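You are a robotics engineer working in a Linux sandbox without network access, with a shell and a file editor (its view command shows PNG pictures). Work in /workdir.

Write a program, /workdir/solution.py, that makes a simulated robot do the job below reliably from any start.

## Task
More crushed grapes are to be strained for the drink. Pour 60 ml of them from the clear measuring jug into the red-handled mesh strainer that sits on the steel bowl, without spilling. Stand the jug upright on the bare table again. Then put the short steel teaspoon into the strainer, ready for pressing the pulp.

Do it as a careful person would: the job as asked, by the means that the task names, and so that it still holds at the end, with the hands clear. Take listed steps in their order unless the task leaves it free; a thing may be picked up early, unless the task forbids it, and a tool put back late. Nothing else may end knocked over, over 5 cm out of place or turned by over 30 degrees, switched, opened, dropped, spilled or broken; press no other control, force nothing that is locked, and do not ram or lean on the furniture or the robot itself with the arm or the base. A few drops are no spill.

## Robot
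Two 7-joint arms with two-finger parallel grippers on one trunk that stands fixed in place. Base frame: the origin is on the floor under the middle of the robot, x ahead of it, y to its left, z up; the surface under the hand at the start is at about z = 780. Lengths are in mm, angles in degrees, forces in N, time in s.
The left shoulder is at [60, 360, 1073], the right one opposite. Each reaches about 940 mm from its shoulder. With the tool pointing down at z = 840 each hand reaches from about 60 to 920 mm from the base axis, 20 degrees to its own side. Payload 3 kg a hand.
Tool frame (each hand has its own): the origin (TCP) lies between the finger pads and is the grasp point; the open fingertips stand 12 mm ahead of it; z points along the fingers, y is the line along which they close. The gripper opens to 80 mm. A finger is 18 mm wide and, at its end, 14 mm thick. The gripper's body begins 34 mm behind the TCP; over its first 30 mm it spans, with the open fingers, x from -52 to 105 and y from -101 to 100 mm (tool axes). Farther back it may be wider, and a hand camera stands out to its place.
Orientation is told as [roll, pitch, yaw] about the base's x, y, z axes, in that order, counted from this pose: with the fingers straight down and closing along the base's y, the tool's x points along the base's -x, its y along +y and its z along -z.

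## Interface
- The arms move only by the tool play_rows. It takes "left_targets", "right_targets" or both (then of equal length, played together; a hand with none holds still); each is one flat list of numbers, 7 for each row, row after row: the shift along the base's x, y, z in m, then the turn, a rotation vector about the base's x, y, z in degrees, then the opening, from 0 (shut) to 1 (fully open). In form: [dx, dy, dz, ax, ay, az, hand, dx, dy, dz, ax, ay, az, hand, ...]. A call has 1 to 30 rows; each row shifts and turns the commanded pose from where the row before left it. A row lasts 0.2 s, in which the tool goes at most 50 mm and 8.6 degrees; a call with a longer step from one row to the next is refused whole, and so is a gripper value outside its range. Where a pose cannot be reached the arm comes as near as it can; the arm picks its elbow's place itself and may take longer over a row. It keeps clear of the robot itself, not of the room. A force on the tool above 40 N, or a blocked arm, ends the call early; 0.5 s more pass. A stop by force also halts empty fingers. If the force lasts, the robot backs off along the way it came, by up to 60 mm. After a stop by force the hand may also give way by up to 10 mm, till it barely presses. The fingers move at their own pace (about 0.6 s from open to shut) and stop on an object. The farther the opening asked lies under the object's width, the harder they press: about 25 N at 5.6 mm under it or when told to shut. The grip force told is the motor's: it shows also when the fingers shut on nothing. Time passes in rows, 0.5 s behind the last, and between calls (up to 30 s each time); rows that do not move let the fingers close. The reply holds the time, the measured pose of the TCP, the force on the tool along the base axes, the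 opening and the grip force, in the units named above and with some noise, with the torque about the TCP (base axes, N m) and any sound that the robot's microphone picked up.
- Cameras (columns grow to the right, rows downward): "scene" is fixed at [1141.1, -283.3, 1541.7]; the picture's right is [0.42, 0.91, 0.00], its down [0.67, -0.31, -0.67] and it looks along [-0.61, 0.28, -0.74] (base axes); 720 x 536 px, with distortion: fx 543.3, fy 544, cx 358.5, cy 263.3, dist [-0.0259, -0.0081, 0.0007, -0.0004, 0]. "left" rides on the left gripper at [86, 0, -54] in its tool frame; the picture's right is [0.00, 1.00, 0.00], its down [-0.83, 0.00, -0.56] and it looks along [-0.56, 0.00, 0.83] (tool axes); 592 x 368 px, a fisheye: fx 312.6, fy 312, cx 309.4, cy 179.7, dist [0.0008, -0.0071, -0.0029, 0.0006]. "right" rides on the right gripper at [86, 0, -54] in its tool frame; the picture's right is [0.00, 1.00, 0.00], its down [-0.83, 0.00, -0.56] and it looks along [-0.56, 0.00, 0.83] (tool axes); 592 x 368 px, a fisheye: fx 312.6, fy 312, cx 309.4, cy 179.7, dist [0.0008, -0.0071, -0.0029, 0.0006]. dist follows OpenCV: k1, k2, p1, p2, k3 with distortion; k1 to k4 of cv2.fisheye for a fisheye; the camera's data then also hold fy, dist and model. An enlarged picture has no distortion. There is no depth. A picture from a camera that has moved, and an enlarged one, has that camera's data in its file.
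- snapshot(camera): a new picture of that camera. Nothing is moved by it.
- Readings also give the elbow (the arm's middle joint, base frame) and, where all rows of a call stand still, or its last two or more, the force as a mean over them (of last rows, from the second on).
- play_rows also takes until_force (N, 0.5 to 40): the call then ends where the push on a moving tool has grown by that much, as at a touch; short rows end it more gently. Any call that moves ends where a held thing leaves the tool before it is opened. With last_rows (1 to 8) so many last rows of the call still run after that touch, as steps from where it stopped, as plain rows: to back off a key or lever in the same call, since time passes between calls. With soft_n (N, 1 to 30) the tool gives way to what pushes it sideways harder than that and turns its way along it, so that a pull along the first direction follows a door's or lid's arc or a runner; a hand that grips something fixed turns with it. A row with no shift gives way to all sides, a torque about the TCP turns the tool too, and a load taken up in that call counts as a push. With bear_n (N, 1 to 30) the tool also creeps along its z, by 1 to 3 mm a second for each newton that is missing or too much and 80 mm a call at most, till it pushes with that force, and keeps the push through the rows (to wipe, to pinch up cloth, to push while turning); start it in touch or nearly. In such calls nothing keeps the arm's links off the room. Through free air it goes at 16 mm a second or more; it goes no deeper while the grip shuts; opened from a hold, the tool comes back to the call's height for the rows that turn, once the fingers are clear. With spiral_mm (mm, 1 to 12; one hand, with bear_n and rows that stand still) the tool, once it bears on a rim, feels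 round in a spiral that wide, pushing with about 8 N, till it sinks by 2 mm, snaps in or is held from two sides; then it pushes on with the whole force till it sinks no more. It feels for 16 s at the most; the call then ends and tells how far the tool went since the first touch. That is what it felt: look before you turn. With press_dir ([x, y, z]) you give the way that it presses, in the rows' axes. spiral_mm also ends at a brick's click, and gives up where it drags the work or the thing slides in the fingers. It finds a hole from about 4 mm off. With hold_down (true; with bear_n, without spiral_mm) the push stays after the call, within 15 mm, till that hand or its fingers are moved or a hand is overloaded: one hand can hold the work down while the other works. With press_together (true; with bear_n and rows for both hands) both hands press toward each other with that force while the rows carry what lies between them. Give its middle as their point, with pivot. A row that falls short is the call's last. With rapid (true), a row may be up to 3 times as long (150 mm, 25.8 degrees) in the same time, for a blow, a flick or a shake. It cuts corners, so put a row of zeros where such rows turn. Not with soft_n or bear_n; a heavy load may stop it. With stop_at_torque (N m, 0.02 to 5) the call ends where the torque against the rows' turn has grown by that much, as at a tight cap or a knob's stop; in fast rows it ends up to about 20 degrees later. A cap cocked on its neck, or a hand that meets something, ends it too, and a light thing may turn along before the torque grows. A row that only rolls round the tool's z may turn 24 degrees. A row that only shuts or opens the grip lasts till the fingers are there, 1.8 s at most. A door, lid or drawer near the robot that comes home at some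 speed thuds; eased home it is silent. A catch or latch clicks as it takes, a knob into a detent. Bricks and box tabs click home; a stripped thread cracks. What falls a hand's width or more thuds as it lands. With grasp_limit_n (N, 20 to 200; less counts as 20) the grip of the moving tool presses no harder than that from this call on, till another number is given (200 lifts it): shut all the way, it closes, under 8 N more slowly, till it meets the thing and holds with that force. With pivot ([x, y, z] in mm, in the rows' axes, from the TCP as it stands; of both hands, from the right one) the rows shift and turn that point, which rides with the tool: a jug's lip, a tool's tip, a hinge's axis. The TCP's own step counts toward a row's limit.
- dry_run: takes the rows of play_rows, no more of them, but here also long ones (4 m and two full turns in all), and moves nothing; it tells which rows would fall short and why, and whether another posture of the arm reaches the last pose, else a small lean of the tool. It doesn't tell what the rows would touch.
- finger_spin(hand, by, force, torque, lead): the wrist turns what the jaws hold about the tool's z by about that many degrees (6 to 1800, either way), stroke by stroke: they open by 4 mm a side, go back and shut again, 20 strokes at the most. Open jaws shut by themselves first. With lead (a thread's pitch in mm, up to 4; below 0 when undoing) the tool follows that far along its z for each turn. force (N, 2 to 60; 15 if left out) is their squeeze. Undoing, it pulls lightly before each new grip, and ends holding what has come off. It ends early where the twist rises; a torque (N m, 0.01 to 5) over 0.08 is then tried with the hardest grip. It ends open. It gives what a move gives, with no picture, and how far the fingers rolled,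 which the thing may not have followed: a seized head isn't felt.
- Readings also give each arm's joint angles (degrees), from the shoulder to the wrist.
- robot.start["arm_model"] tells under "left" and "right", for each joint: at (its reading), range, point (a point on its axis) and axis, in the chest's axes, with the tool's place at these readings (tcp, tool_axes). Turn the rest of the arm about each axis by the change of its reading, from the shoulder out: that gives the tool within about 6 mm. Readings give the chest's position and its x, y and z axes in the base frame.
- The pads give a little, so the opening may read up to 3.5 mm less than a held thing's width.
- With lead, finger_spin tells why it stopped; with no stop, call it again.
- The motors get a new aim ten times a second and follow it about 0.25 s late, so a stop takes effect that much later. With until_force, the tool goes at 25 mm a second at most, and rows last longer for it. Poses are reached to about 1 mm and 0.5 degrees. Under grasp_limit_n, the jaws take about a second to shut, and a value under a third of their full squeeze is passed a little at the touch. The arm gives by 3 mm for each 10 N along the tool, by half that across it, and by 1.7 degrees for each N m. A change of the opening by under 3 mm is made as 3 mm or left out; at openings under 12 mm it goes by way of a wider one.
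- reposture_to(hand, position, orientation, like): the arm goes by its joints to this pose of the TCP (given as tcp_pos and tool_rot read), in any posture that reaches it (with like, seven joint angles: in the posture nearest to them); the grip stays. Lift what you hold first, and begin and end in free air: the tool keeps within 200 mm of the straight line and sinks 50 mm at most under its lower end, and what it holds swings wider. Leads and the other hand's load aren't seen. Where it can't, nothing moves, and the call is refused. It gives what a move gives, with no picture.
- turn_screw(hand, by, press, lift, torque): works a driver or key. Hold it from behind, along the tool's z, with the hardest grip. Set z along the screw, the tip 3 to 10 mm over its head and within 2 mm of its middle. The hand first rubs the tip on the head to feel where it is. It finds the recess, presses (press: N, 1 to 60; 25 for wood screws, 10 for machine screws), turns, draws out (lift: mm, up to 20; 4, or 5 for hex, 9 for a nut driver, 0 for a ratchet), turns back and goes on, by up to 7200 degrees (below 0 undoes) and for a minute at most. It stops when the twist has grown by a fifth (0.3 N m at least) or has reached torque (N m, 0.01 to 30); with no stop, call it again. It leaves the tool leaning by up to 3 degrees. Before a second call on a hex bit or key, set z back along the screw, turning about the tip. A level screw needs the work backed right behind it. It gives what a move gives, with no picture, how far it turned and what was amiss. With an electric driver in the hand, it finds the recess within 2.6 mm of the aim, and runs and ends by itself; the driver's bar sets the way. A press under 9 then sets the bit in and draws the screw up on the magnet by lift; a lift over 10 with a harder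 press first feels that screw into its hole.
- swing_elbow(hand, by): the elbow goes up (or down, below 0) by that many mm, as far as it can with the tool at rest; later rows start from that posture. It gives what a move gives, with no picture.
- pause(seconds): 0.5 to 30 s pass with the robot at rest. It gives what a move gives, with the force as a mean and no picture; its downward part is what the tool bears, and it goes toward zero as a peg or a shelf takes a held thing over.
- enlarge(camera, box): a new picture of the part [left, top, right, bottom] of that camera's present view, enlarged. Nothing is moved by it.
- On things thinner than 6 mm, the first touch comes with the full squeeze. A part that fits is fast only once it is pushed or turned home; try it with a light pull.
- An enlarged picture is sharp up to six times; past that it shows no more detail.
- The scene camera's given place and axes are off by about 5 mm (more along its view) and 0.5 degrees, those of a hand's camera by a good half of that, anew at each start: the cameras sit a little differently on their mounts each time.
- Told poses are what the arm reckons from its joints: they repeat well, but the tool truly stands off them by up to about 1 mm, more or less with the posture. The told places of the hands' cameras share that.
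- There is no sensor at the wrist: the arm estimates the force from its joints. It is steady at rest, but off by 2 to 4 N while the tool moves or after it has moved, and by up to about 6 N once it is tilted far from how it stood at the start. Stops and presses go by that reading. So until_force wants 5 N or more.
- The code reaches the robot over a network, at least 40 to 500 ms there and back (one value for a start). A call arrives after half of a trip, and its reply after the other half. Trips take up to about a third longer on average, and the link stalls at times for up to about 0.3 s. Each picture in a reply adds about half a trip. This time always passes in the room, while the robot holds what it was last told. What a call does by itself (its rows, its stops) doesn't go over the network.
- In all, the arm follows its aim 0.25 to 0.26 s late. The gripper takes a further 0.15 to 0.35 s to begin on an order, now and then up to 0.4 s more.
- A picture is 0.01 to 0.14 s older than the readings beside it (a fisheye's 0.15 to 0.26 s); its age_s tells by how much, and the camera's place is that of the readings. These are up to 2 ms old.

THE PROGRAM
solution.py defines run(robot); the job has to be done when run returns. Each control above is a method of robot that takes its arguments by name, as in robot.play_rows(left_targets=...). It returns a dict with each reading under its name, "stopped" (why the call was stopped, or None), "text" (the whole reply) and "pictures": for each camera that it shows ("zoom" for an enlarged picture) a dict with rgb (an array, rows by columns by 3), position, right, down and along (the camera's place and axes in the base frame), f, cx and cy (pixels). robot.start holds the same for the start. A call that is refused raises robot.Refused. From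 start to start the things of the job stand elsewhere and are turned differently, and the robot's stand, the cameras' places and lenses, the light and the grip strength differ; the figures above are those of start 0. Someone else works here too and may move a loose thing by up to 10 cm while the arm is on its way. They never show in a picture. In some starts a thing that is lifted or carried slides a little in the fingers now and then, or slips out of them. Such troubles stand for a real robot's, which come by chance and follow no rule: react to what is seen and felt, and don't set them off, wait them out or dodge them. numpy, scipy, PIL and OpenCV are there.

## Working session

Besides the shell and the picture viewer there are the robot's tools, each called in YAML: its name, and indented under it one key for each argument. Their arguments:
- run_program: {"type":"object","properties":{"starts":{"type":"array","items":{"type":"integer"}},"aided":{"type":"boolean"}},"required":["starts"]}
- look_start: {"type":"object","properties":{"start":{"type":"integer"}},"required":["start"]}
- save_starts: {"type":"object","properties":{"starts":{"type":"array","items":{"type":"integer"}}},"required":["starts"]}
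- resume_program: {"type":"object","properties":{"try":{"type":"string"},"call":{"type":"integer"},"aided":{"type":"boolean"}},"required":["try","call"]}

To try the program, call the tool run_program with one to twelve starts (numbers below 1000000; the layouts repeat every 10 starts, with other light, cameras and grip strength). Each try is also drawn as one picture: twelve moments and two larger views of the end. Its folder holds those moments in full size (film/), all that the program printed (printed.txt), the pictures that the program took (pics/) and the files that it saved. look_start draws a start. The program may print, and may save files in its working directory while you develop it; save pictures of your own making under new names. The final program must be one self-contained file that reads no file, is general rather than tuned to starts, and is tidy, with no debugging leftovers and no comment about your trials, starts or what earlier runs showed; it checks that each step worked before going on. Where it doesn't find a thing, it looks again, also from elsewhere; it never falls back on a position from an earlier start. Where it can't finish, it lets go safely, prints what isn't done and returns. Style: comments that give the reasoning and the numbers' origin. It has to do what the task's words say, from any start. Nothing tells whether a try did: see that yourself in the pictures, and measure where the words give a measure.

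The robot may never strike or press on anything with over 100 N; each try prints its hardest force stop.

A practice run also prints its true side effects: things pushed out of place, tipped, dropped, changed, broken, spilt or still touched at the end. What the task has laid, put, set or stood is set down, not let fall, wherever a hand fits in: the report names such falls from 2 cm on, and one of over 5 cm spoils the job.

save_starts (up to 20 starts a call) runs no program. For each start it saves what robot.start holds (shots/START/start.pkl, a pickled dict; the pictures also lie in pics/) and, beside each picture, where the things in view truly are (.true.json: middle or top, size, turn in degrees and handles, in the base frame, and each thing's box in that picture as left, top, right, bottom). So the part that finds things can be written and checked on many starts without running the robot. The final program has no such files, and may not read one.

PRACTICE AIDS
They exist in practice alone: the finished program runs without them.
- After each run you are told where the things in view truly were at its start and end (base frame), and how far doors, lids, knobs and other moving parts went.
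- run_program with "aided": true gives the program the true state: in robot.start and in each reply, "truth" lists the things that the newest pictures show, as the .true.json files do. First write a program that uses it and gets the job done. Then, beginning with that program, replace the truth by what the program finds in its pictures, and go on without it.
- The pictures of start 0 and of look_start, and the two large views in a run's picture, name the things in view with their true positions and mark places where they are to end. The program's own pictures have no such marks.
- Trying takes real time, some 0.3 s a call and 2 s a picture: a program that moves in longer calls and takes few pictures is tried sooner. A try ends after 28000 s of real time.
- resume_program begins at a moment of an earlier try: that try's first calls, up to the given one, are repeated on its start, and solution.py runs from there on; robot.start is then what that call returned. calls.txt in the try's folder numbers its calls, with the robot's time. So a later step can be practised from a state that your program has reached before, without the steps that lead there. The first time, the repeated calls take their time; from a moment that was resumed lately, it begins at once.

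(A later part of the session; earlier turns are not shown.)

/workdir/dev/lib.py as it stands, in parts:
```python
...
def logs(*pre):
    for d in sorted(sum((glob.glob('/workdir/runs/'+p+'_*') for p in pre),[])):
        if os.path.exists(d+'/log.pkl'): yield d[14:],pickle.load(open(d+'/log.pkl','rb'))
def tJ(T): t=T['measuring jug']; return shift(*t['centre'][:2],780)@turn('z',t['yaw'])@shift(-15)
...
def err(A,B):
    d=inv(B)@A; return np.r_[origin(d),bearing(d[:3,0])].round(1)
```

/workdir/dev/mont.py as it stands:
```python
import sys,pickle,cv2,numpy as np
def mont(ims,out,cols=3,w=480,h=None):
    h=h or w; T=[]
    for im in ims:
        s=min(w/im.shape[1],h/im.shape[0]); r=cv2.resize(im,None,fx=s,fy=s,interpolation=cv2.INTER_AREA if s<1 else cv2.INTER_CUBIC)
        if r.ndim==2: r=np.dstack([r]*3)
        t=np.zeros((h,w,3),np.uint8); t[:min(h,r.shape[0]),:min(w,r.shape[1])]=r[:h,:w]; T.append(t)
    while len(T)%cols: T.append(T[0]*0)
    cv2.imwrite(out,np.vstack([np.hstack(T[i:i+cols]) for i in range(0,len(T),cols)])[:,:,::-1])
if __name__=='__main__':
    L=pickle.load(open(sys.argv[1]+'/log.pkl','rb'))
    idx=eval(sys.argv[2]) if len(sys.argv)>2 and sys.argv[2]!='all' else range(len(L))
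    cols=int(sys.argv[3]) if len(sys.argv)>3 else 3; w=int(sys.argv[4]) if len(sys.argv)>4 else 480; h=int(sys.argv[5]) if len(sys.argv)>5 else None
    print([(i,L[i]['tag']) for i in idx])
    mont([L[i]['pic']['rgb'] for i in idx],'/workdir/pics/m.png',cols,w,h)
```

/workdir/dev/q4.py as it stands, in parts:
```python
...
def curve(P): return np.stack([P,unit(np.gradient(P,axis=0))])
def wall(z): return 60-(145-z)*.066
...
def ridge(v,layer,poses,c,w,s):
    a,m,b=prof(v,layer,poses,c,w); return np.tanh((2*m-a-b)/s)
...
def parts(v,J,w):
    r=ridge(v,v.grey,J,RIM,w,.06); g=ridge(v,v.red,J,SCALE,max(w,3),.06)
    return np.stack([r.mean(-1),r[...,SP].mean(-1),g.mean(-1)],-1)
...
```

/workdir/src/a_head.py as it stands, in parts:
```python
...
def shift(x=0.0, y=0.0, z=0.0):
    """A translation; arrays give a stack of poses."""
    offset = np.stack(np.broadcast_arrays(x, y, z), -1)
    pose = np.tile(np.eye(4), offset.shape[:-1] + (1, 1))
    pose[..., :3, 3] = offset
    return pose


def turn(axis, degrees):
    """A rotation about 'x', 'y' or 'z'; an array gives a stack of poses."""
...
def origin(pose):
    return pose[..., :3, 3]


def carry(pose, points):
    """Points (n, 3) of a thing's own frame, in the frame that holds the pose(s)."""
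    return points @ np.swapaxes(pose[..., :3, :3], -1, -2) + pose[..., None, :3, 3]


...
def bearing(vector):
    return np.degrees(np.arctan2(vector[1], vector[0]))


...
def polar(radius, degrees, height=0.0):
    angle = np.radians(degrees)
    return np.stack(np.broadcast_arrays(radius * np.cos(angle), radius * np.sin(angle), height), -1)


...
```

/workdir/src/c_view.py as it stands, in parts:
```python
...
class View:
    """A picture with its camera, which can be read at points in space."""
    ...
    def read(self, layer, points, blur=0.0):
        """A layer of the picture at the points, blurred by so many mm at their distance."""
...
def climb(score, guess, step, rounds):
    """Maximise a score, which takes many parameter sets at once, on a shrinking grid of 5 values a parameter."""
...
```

View /workdir/pics/m.png

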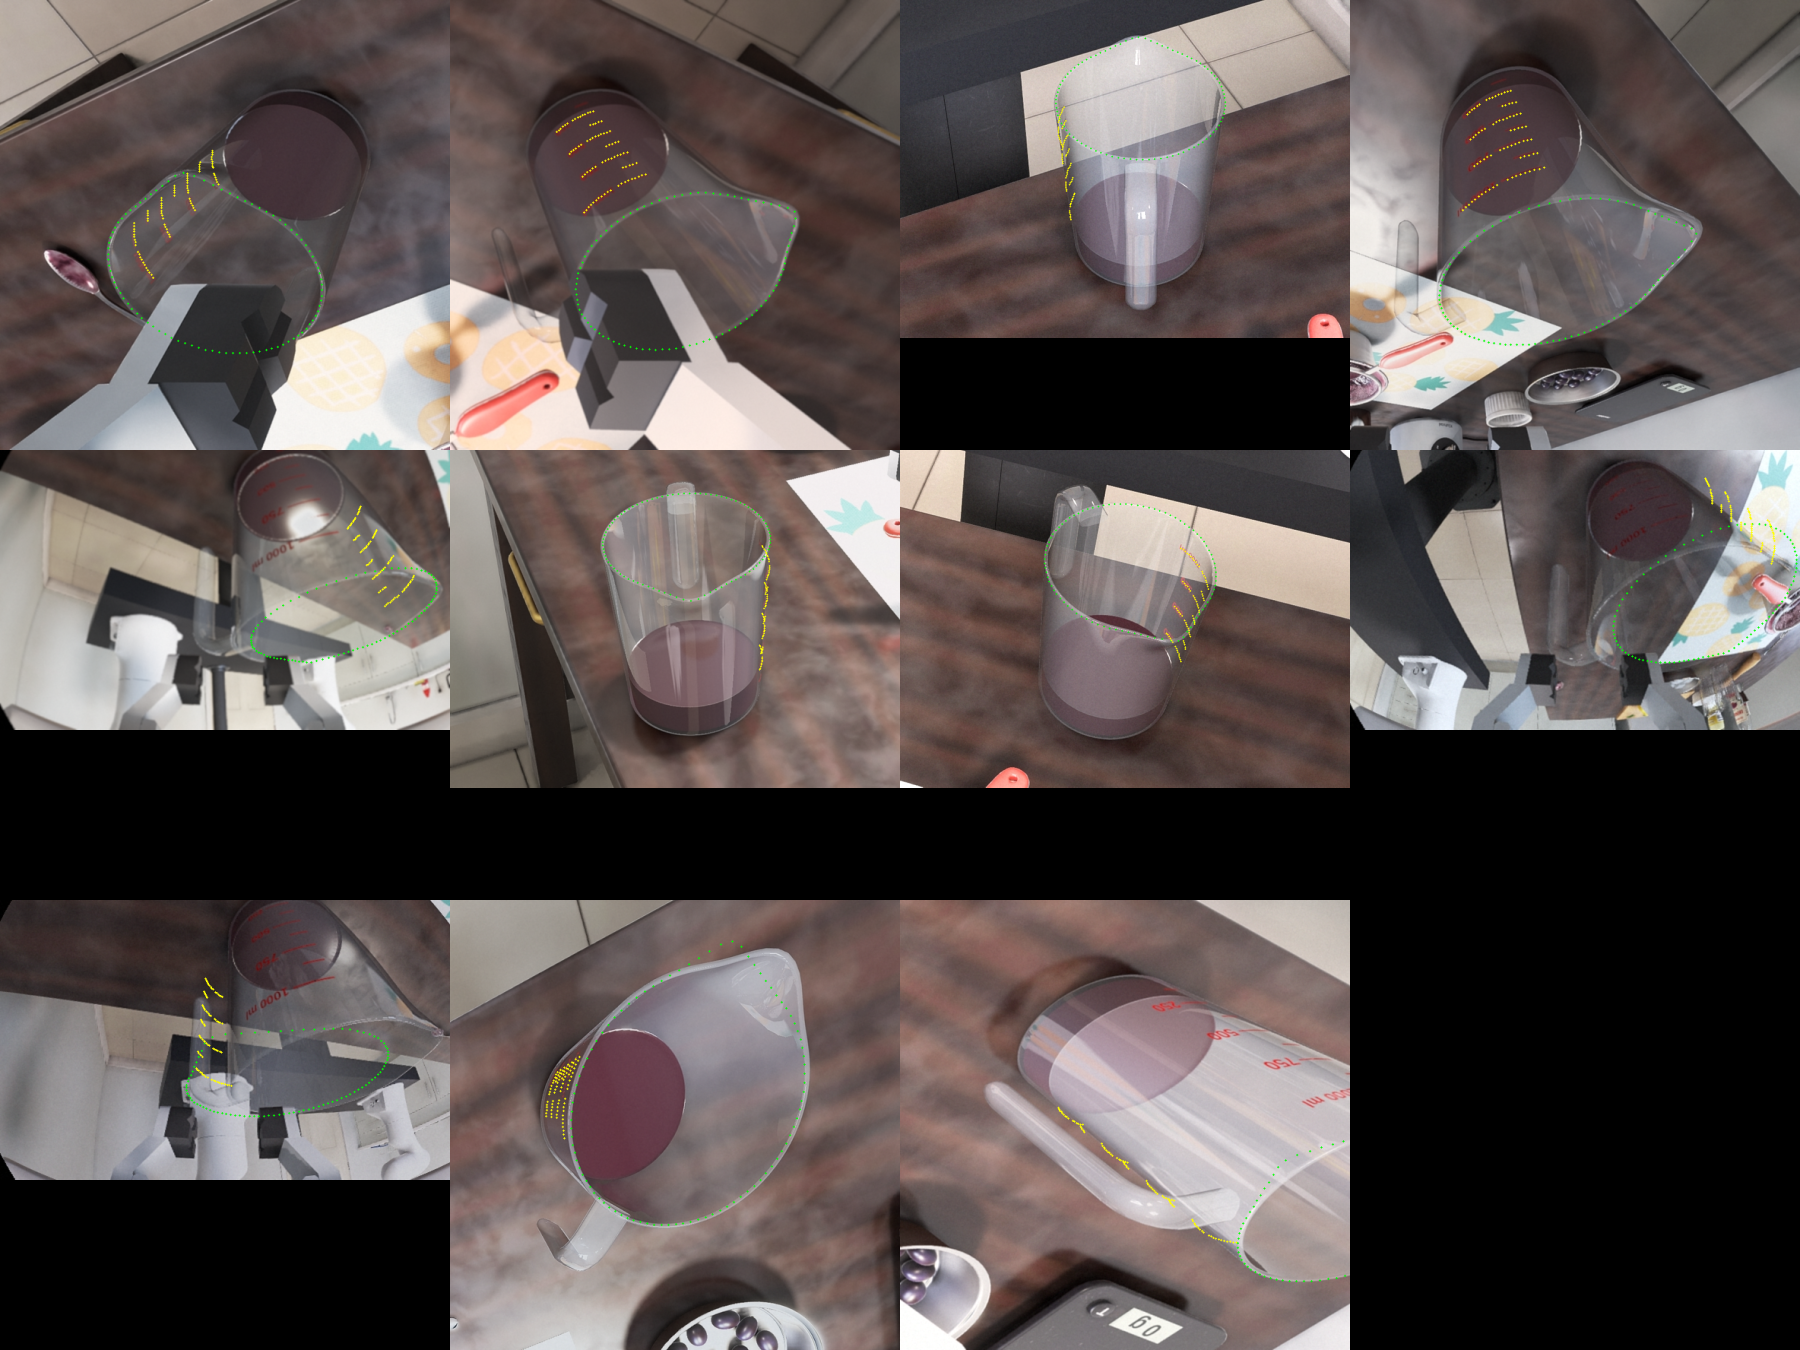

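```bash
cd /workdir/dev && cat > q5.py <<'EOF'
from q4 import *
import q4
V=[]
def st4(X): return shift(X[...,0],X[...,1],X[...,2])@turn('z',X[...,3])
for n,L in logs('013','014'):
    for e in L:
        if e['tag']=='survey jug' or (e['tag'],e['kind']) in (('jug hover1','zoom'),):
            v=View(e['pic']); v.red=v.colour@np.float32([1,-.6,-.4]); J=tJ(e['truth']); V.append([v,np.r_[origin(J),bearing(J[:3,0])],J,n+' '+e['tag']+' '+e['cam']])
W=np.array([1,.3,1])
for u in V:
    x=u[1]; best=(-9,)
    for d in ([0,0,0,0],[6,0,0,0],[-6,0,0,0],[0,6,0,0],[0,-6,0,0]):
        x=u[1]+d
        for w,st in ((4,2.),(2.5,.8),(1.8,.4)): x,sc=climb(lambda X:parts(u[0],st4(X),w)@W,x,st,2)
        if sc>best[0]: best=(sc,x)
    u[1]=best[1]
K=np.array([0,6,12,18,24,30,36,44]); 
def model(p):
    a=np.arange(-180,181,3.); f=180-abs(a)
    q4.RIM=curve(polar(np.interp(f,K,p[:8]),a,145+np.interp(f,[0,12,24,40],[*p[8:11],0]))); q4.SP=f<28
    T=np.hstack([curve(polar(wall(z)+p[18],np.arange(-111,-102+8*(k%2==0),2.)+p[19],z)) for k,z in enumerate(p[11:18])])
    F=np.hstack([curve(polar(wall(z)+p[18],np.arange(-90,-78+10*(z>100),2.)+p[19],z)) for z in p[11:18:2]]); q4.SCALE=np.hstack([T,F])
p=np.r_[71,68,64,62,60,59,59,59,0,0,0,121,108,94.5,80.5,66,51,35,0,0]
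def sharp(v,J):
    r=ridge(v,v.grey,J,q4.RIM,1.8,.15); g=ridge(v,v.red,J,q4.SCALE,2.5,.2); return r.mean(-1)+g.mean(-1)+.3*r[...,q4.SP].mean(-1)
import functools
_r=View.read
def cached(self,layer,points,blur=0):
    c=self.__dict__.setdefault('cache',{}); k=(id(layer),blur)
    if k not in c: c[k]=cv2.GaussianBlur(layer,(0,0),max(.6,blur*self.picture['f']/norm(points.reshape(-1,3).mean(0)-self.eye)))
    return _r(self,c[k],points)
View.read=cached
def total(p): model(p); return np.mean([sharp(u[0],st4(u[1][None]))[0] for u in V])
for it in range(8):
    for k in range(len(p)):
        D=[0,-.3,.3,-1,1]+([-3,3,5] if it<3 else []); s=[total(p+np.eye(len(p))[k]*d) for d in D]; p[k]+=D[np.argmax(s)]
    model(p)
    for u in V: u[1],sc=climb(lambda X:sharp(u[0],st4(X)),u[1],.5,2)
    print(round(total(p),3),p.round(1))
ims=[]
for u in V:
    print(u[3],err(st4(u[1]),u[2]),parts(u[0],st4(u[1][None]),1.8)[0].round(2))
    G=np.stack(np.broadcast_arrays(np.arange(-90,110,.5)[None],np.arange(-70,70,.5)[:,None],145.),-1)
    im=u[0].read(u[0].picture['rgb'],carry(st4(u[1]),G.reshape(-1,3)).reshape(G.shape),.2).copy()
    for q in q4.RIM[0]: im[int((q[1]+70)*2),int((q[0]+90)*2)]=(0,255,0)
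    ims.append(im)
mont(ims[:16],'/workdir/pics/m.png',4,400,280)
EOF
time python q5.py
```

```text
1.632 [ 70.   68.3  65.   61.7  59.7  59.   58.7  59.    0.    0.   -0.3 121.3 108.3  95.5  80.8  67.   52.   36.    0.    1. ]
1.642 [ 70.   68.3  65.   62.   59.7  59.   58.7  59.   -0.3   0.   -0.3 121.6 108.6  95.5  81.1  67.   52.   36.3   0.    1. ]
1.645 [ 70.3  68.3  65.   62.   59.7  59.   58.7  59.   -0.3   0.   -0.3 121.6 108.6  95.5  81.4  67.   52.3  36.6   0.    1. ]
1.646 [ 70.3  68.6  65.   62.   59.7  59.   58.7  59.   -0.3   0.   -0.3 121.6 108.6  95.5  81.4  67.   52.3  36.6   0.    1. ]
1.648 [ 70.3  68.6  65.3  62.   59.7  59.3  58.7  59.   -0.3   0.   -0.3 121.6 108.6  95.5  81.4  67.   52.3  36.6   0.    1. ]
1.651 [ 70.3  68.6  65.3  62.3  59.7  59.3  59.   59.   -0.3   0.   -0.3 121.6 108.6  95.5  81.4  67.   52.3  36.6   0.    1. ]
1.652 [ 70.3  68.6  65.3  62.3  59.7  59.3  59.   59.   -0.3   0.   -0.3 121.6 108.6  95.5  81.4  67.   52.3  36.6   0.    1. ]
1.652 [ 70.3  68.6  65.3  62.3  59.7  59.3  59.   59.   -0.3   0.   -0.3 121.6 108.6  95.5  81.4  67.   52.3  36.9   0.    1. ]
013_start0 survey jug left [-0.1 -1.8  0.6 -0.4] [0.72 0.99 0.88]
013_start0 survey jug right [ 3.9 -1.8 -0.6 -0.7] [0.72 0.94 1.  ]
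013_start0 survey jug scene [-2.3  9.9 -5.9 -1.2] [0.75 0.88 0.25]
013_start0 jug hover1 left [ 0.8 -2.8  2.2 -3.5] [0.81 0.94 1.  ]
014_start1 survey jug left [-3.6  2.1  0.3 -0.3] [0.98 0.89 0.99]
014_start1 survey jug right [ 2.6 -0.3 -1.5  1.8] [0.88 0.73 0.97]
014_start1 survey jug scene [ 2.4 -4.1 -4.  -1.3] [0.68 0.45 0.7 ]
014_start1 jug hover1 left [1.2 1.7 1.5 0.1] [0.81 1.   0.99]
014_start16 survey jug left [-3.  -2.8 -4.   0. ] [1.   1.   0.82]
014_start16 survey jug right [ 1.2  3.9 -4.2 -0.5] [0.98 0.9  0.64]
014_start16 survey jug scene [-1.7 -8.7 -1.  -1.2] [0.98 1.   0.74]
014_start16 jug hover1 left [ 3.8  1.3 -0.7 -0.1] [0.85 0.98 1.  ]
014_start2 survey jug left [-1.6 -1.9  2.4 -0.5] [0.78 0.36 0.66]
014_start2 survey jug right [ 3.1 -0.7 -0.4 -0.4] [0.88 1.   0.98]
014_start2 survey jug scene [-2.   5.1 -8.2  0.4] [0.94 1.   0.65]
014_start2 jug hover1 left [-3.3 -1.2  2.2  6. ] [0.71 0.56 0.65]
014_start3 survey jug left [-0.7  5.3  3.  -0.1] [0.97 0.99 0.99]
014_start3 survey jug right [-2.2 -5.  -1.  -0. ] [0.9  0.64 0.92]
014_start3 survey jug scene [-3.1 -7.7  1.6 -0.8] [0.93 0.99 0.84]
014_start3 jug hover1 left [ 3.2 -3.6  1.5 -5.1] [0.74 0.79 0.88]
014_start5 survey jug left [ 0.9 -5.5  0.  -0.9] [0.93 1.   0.94]
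014_start5 survey jug right [ 1.7 -0.5  5.6  0.2] [0.99 0.98 1.  ]
014_start5 survey jug scene [ -1.8   2.7 -11.9  -0.1] [0.93 0.97 1.  ]
014_start5 jug hover1 left [ 3.8  0.3  1.8 -1.1] [0.94 0.72 1.  ]
014_start8 survey jug left [-2.5  1.6  2.2  5.6] [0.88 0.43 0.4 ]
014_start8 survey jug right [-1.2  2.2 -4.8 -0.6] [0.45 0.   0.83]
014_start8 survey jug scene [-2.5 -3.1 -3.3 -1.2] [0.81 0.93 0.91]
014_start8 jug hover1 left [-2.7 -2.8  4.8  0.1] [0.94 1.   0.94]
real	0m30.376s
user	0m28.434s
sys	0m3.540s
```

View /workdir/pics/m.png

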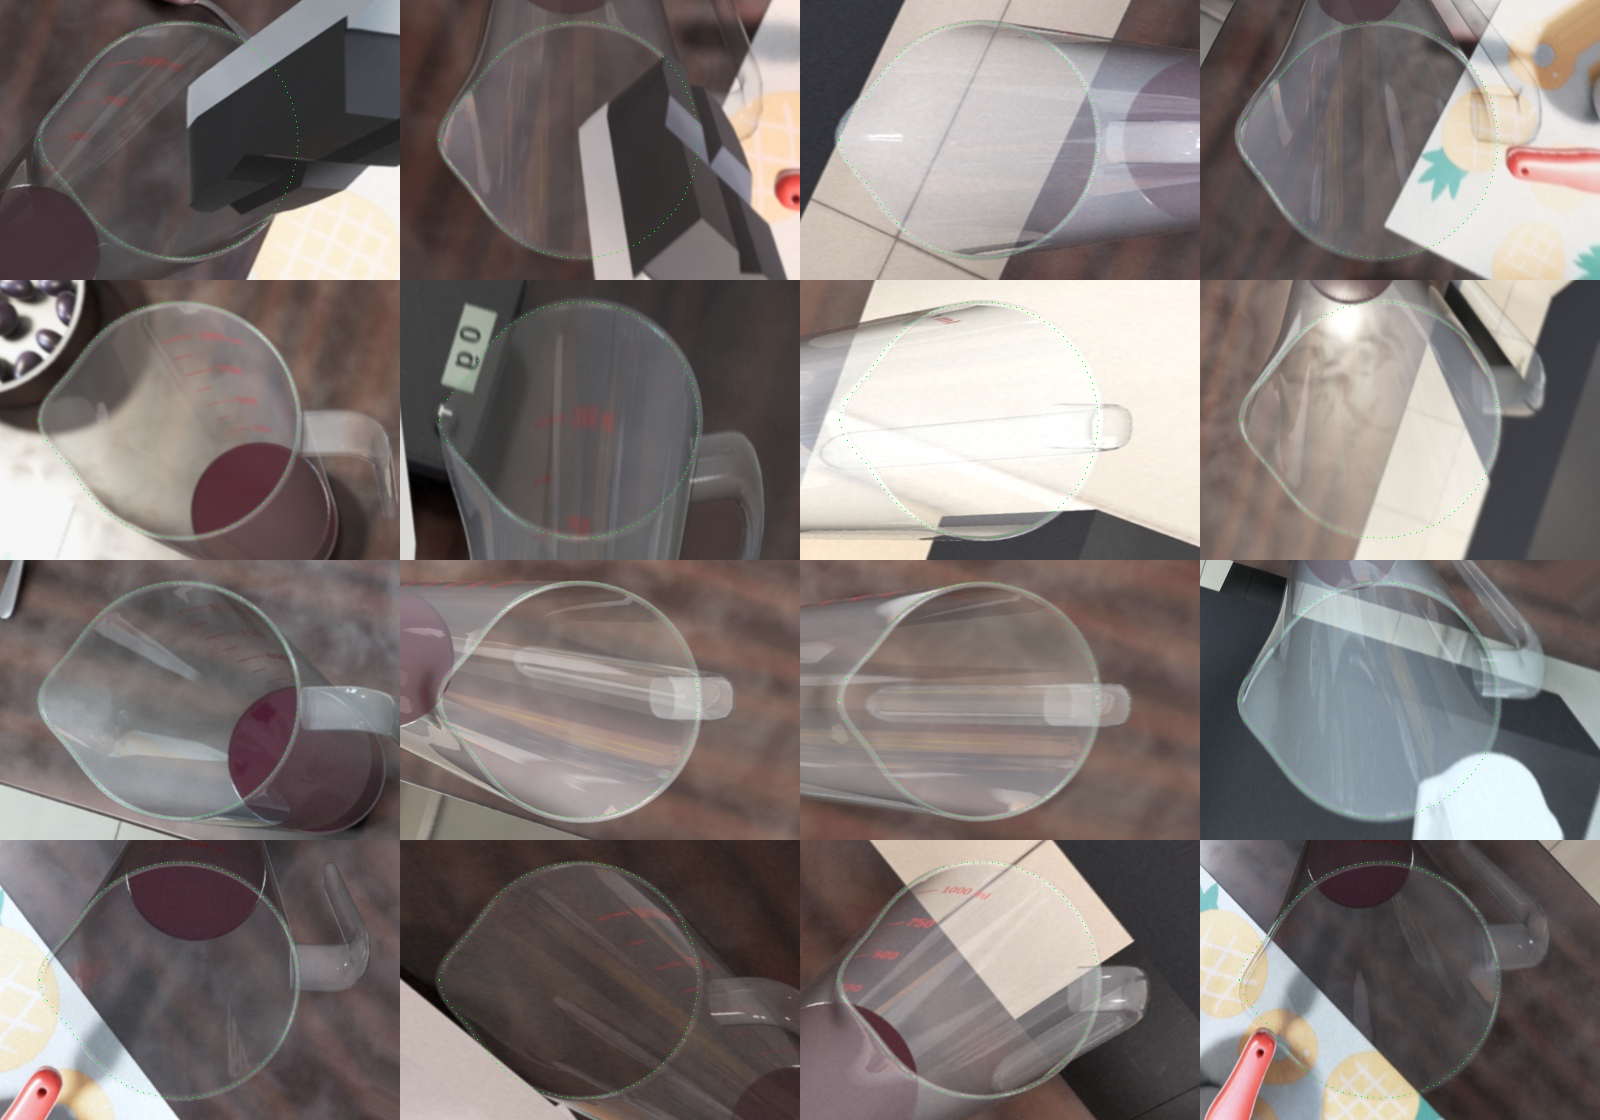

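```bash
cd /workdir/dev && cat > q2.py <<'EOF'
from lib import *
ims=[]
for n,L in logs('013','014'):
    for tag,c,k in (('survey spoon','left','zoom'),('survey spoon','right','zoom'),('spoon hover1','','zoom'),('spoon hover2','',''),('spoon over','',''),('spoon left','','zoom')):
        e=[e for e in L if e['tag']==tag and k in e['kind'] and c in e['cam']]
        ims.append(e[-1]['pic']['rgb'] if e else np.zeros((9,9,3),np.uint8))
mont(ims,'/workdir/pics/m.png',6,320,240)
EOF
python q2.py
```

```text
(no output)
```

View /workdir/pics/m.png

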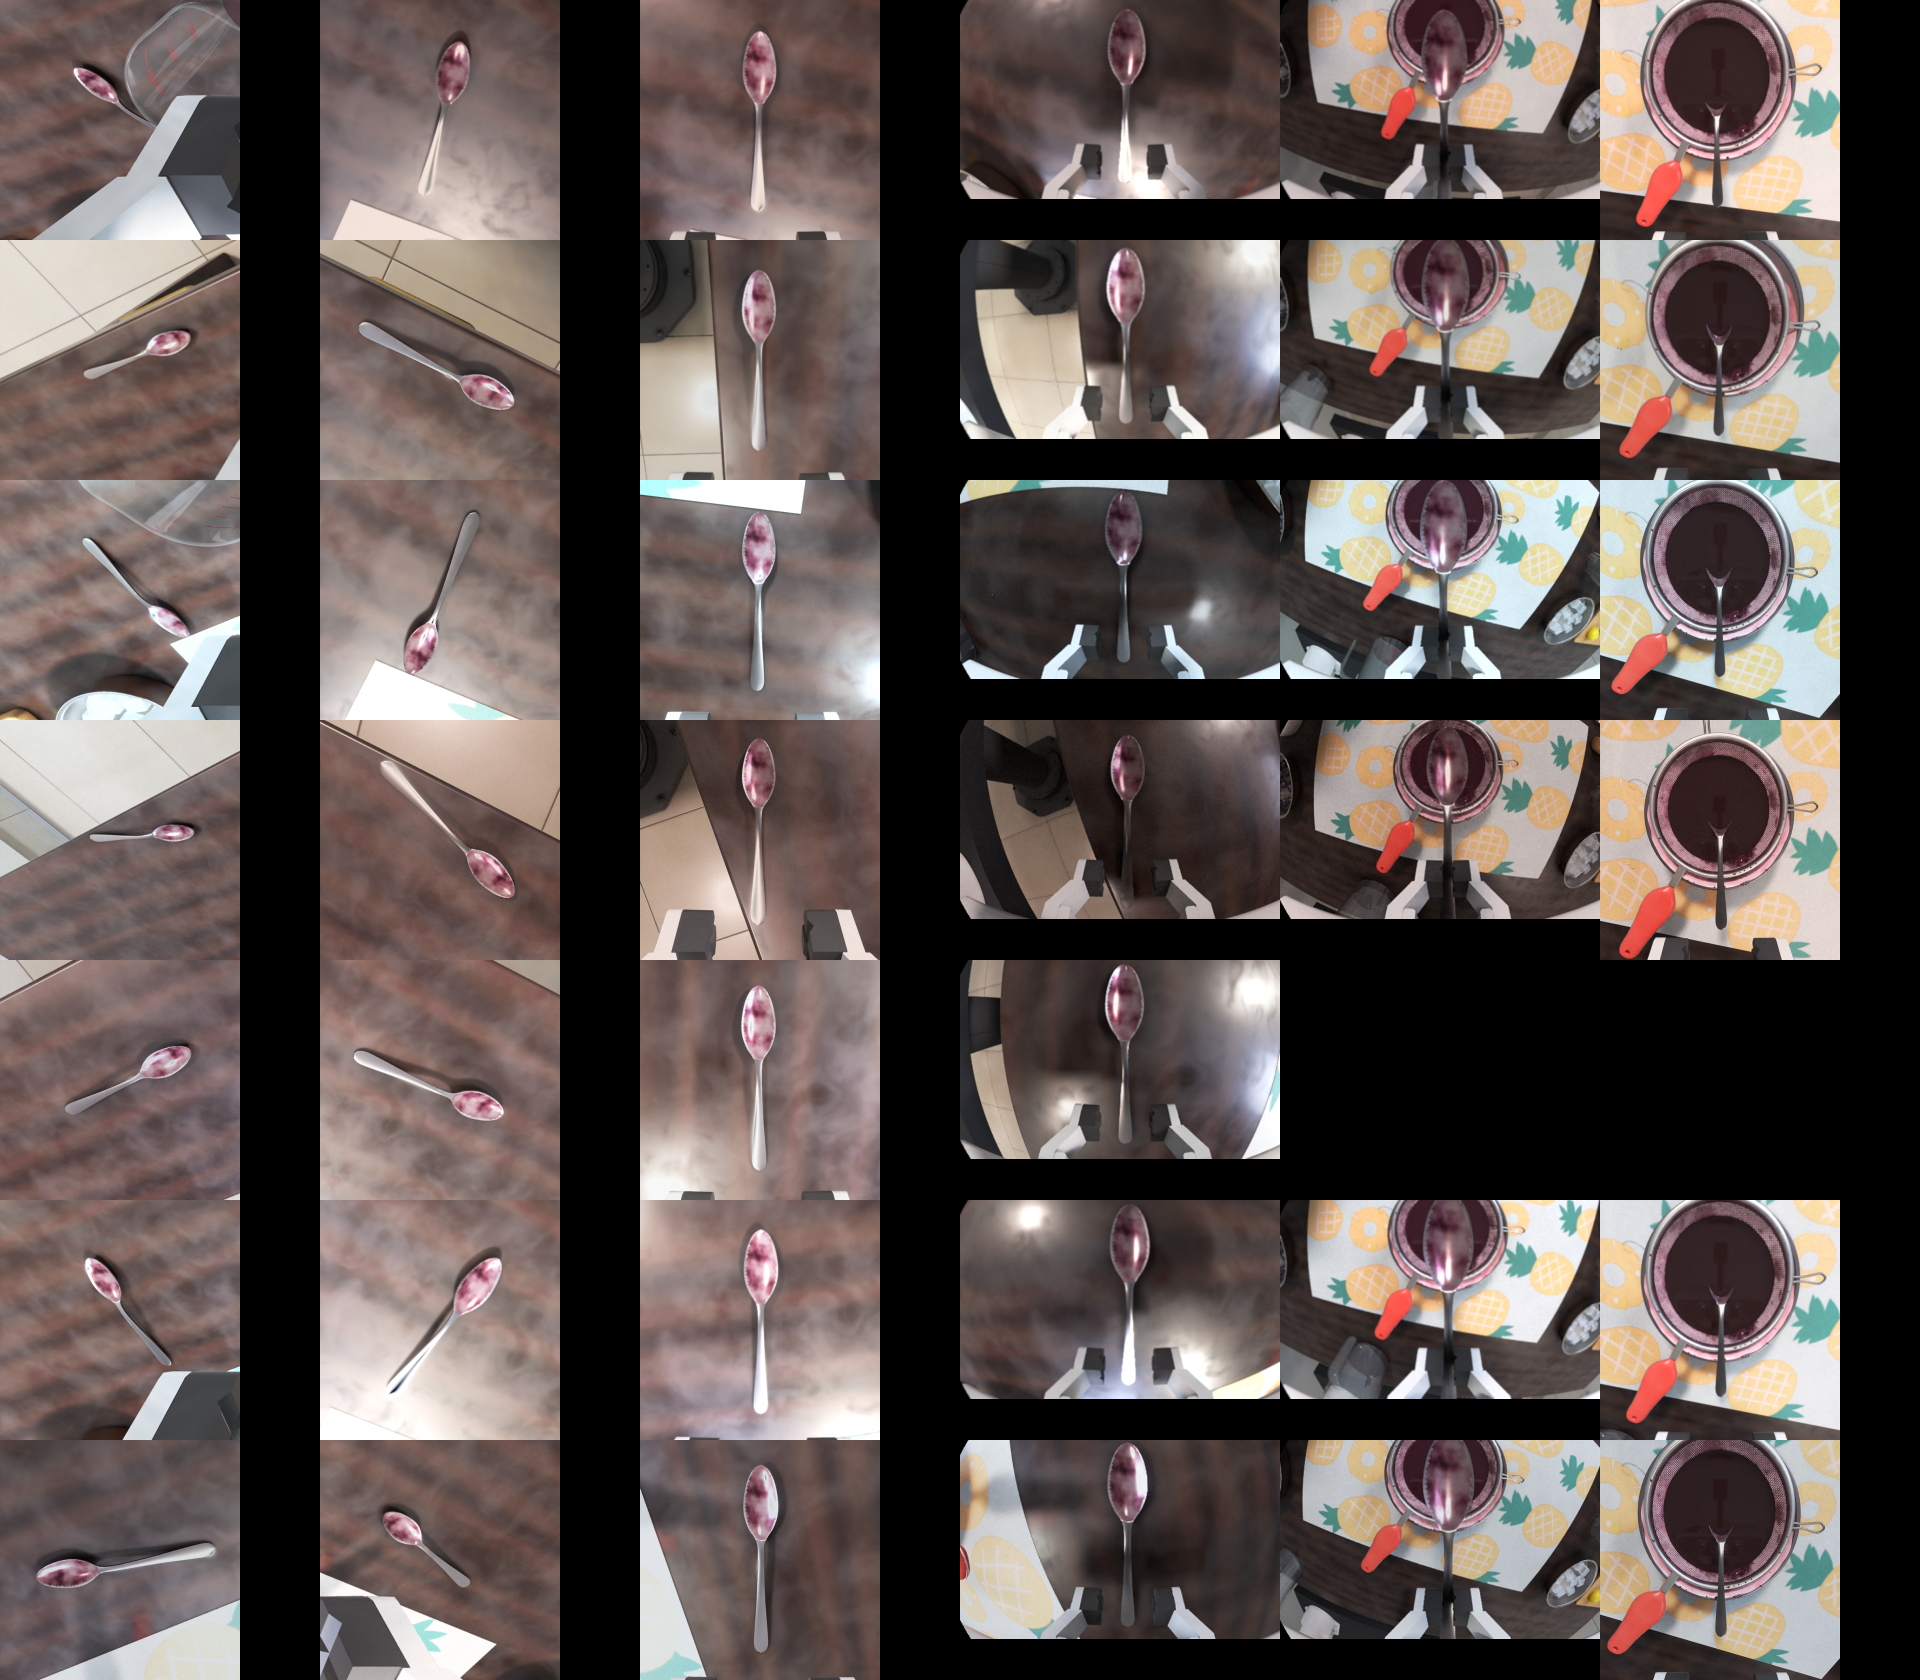

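```bash
cd /workdir/dev && cat > q2.py <<'EOF'
from lib import *
ims=[]
for n,L in logs('013','014'):
    if n[4:] not in('start0','start3','start5','start16'): continue
    for tag,c,k in (('survey strainer','left','zoom'),('survey strainer','right','zoom'),('survey strainer','scene','zoom'),('strainer rest','',''),('pool 65','','')):
        e=[e for e in L if e['tag']==tag and k in e['kind'] and c in e['cam']]
        ims.append(e[-1]['pic']['rgb'] if e else np.zeros((9,9,3),np.uint8))
mont(ims,'/workdir/pics/m.png',5,380,340)
EOF
python q2.py
```

```text
(no output)
```

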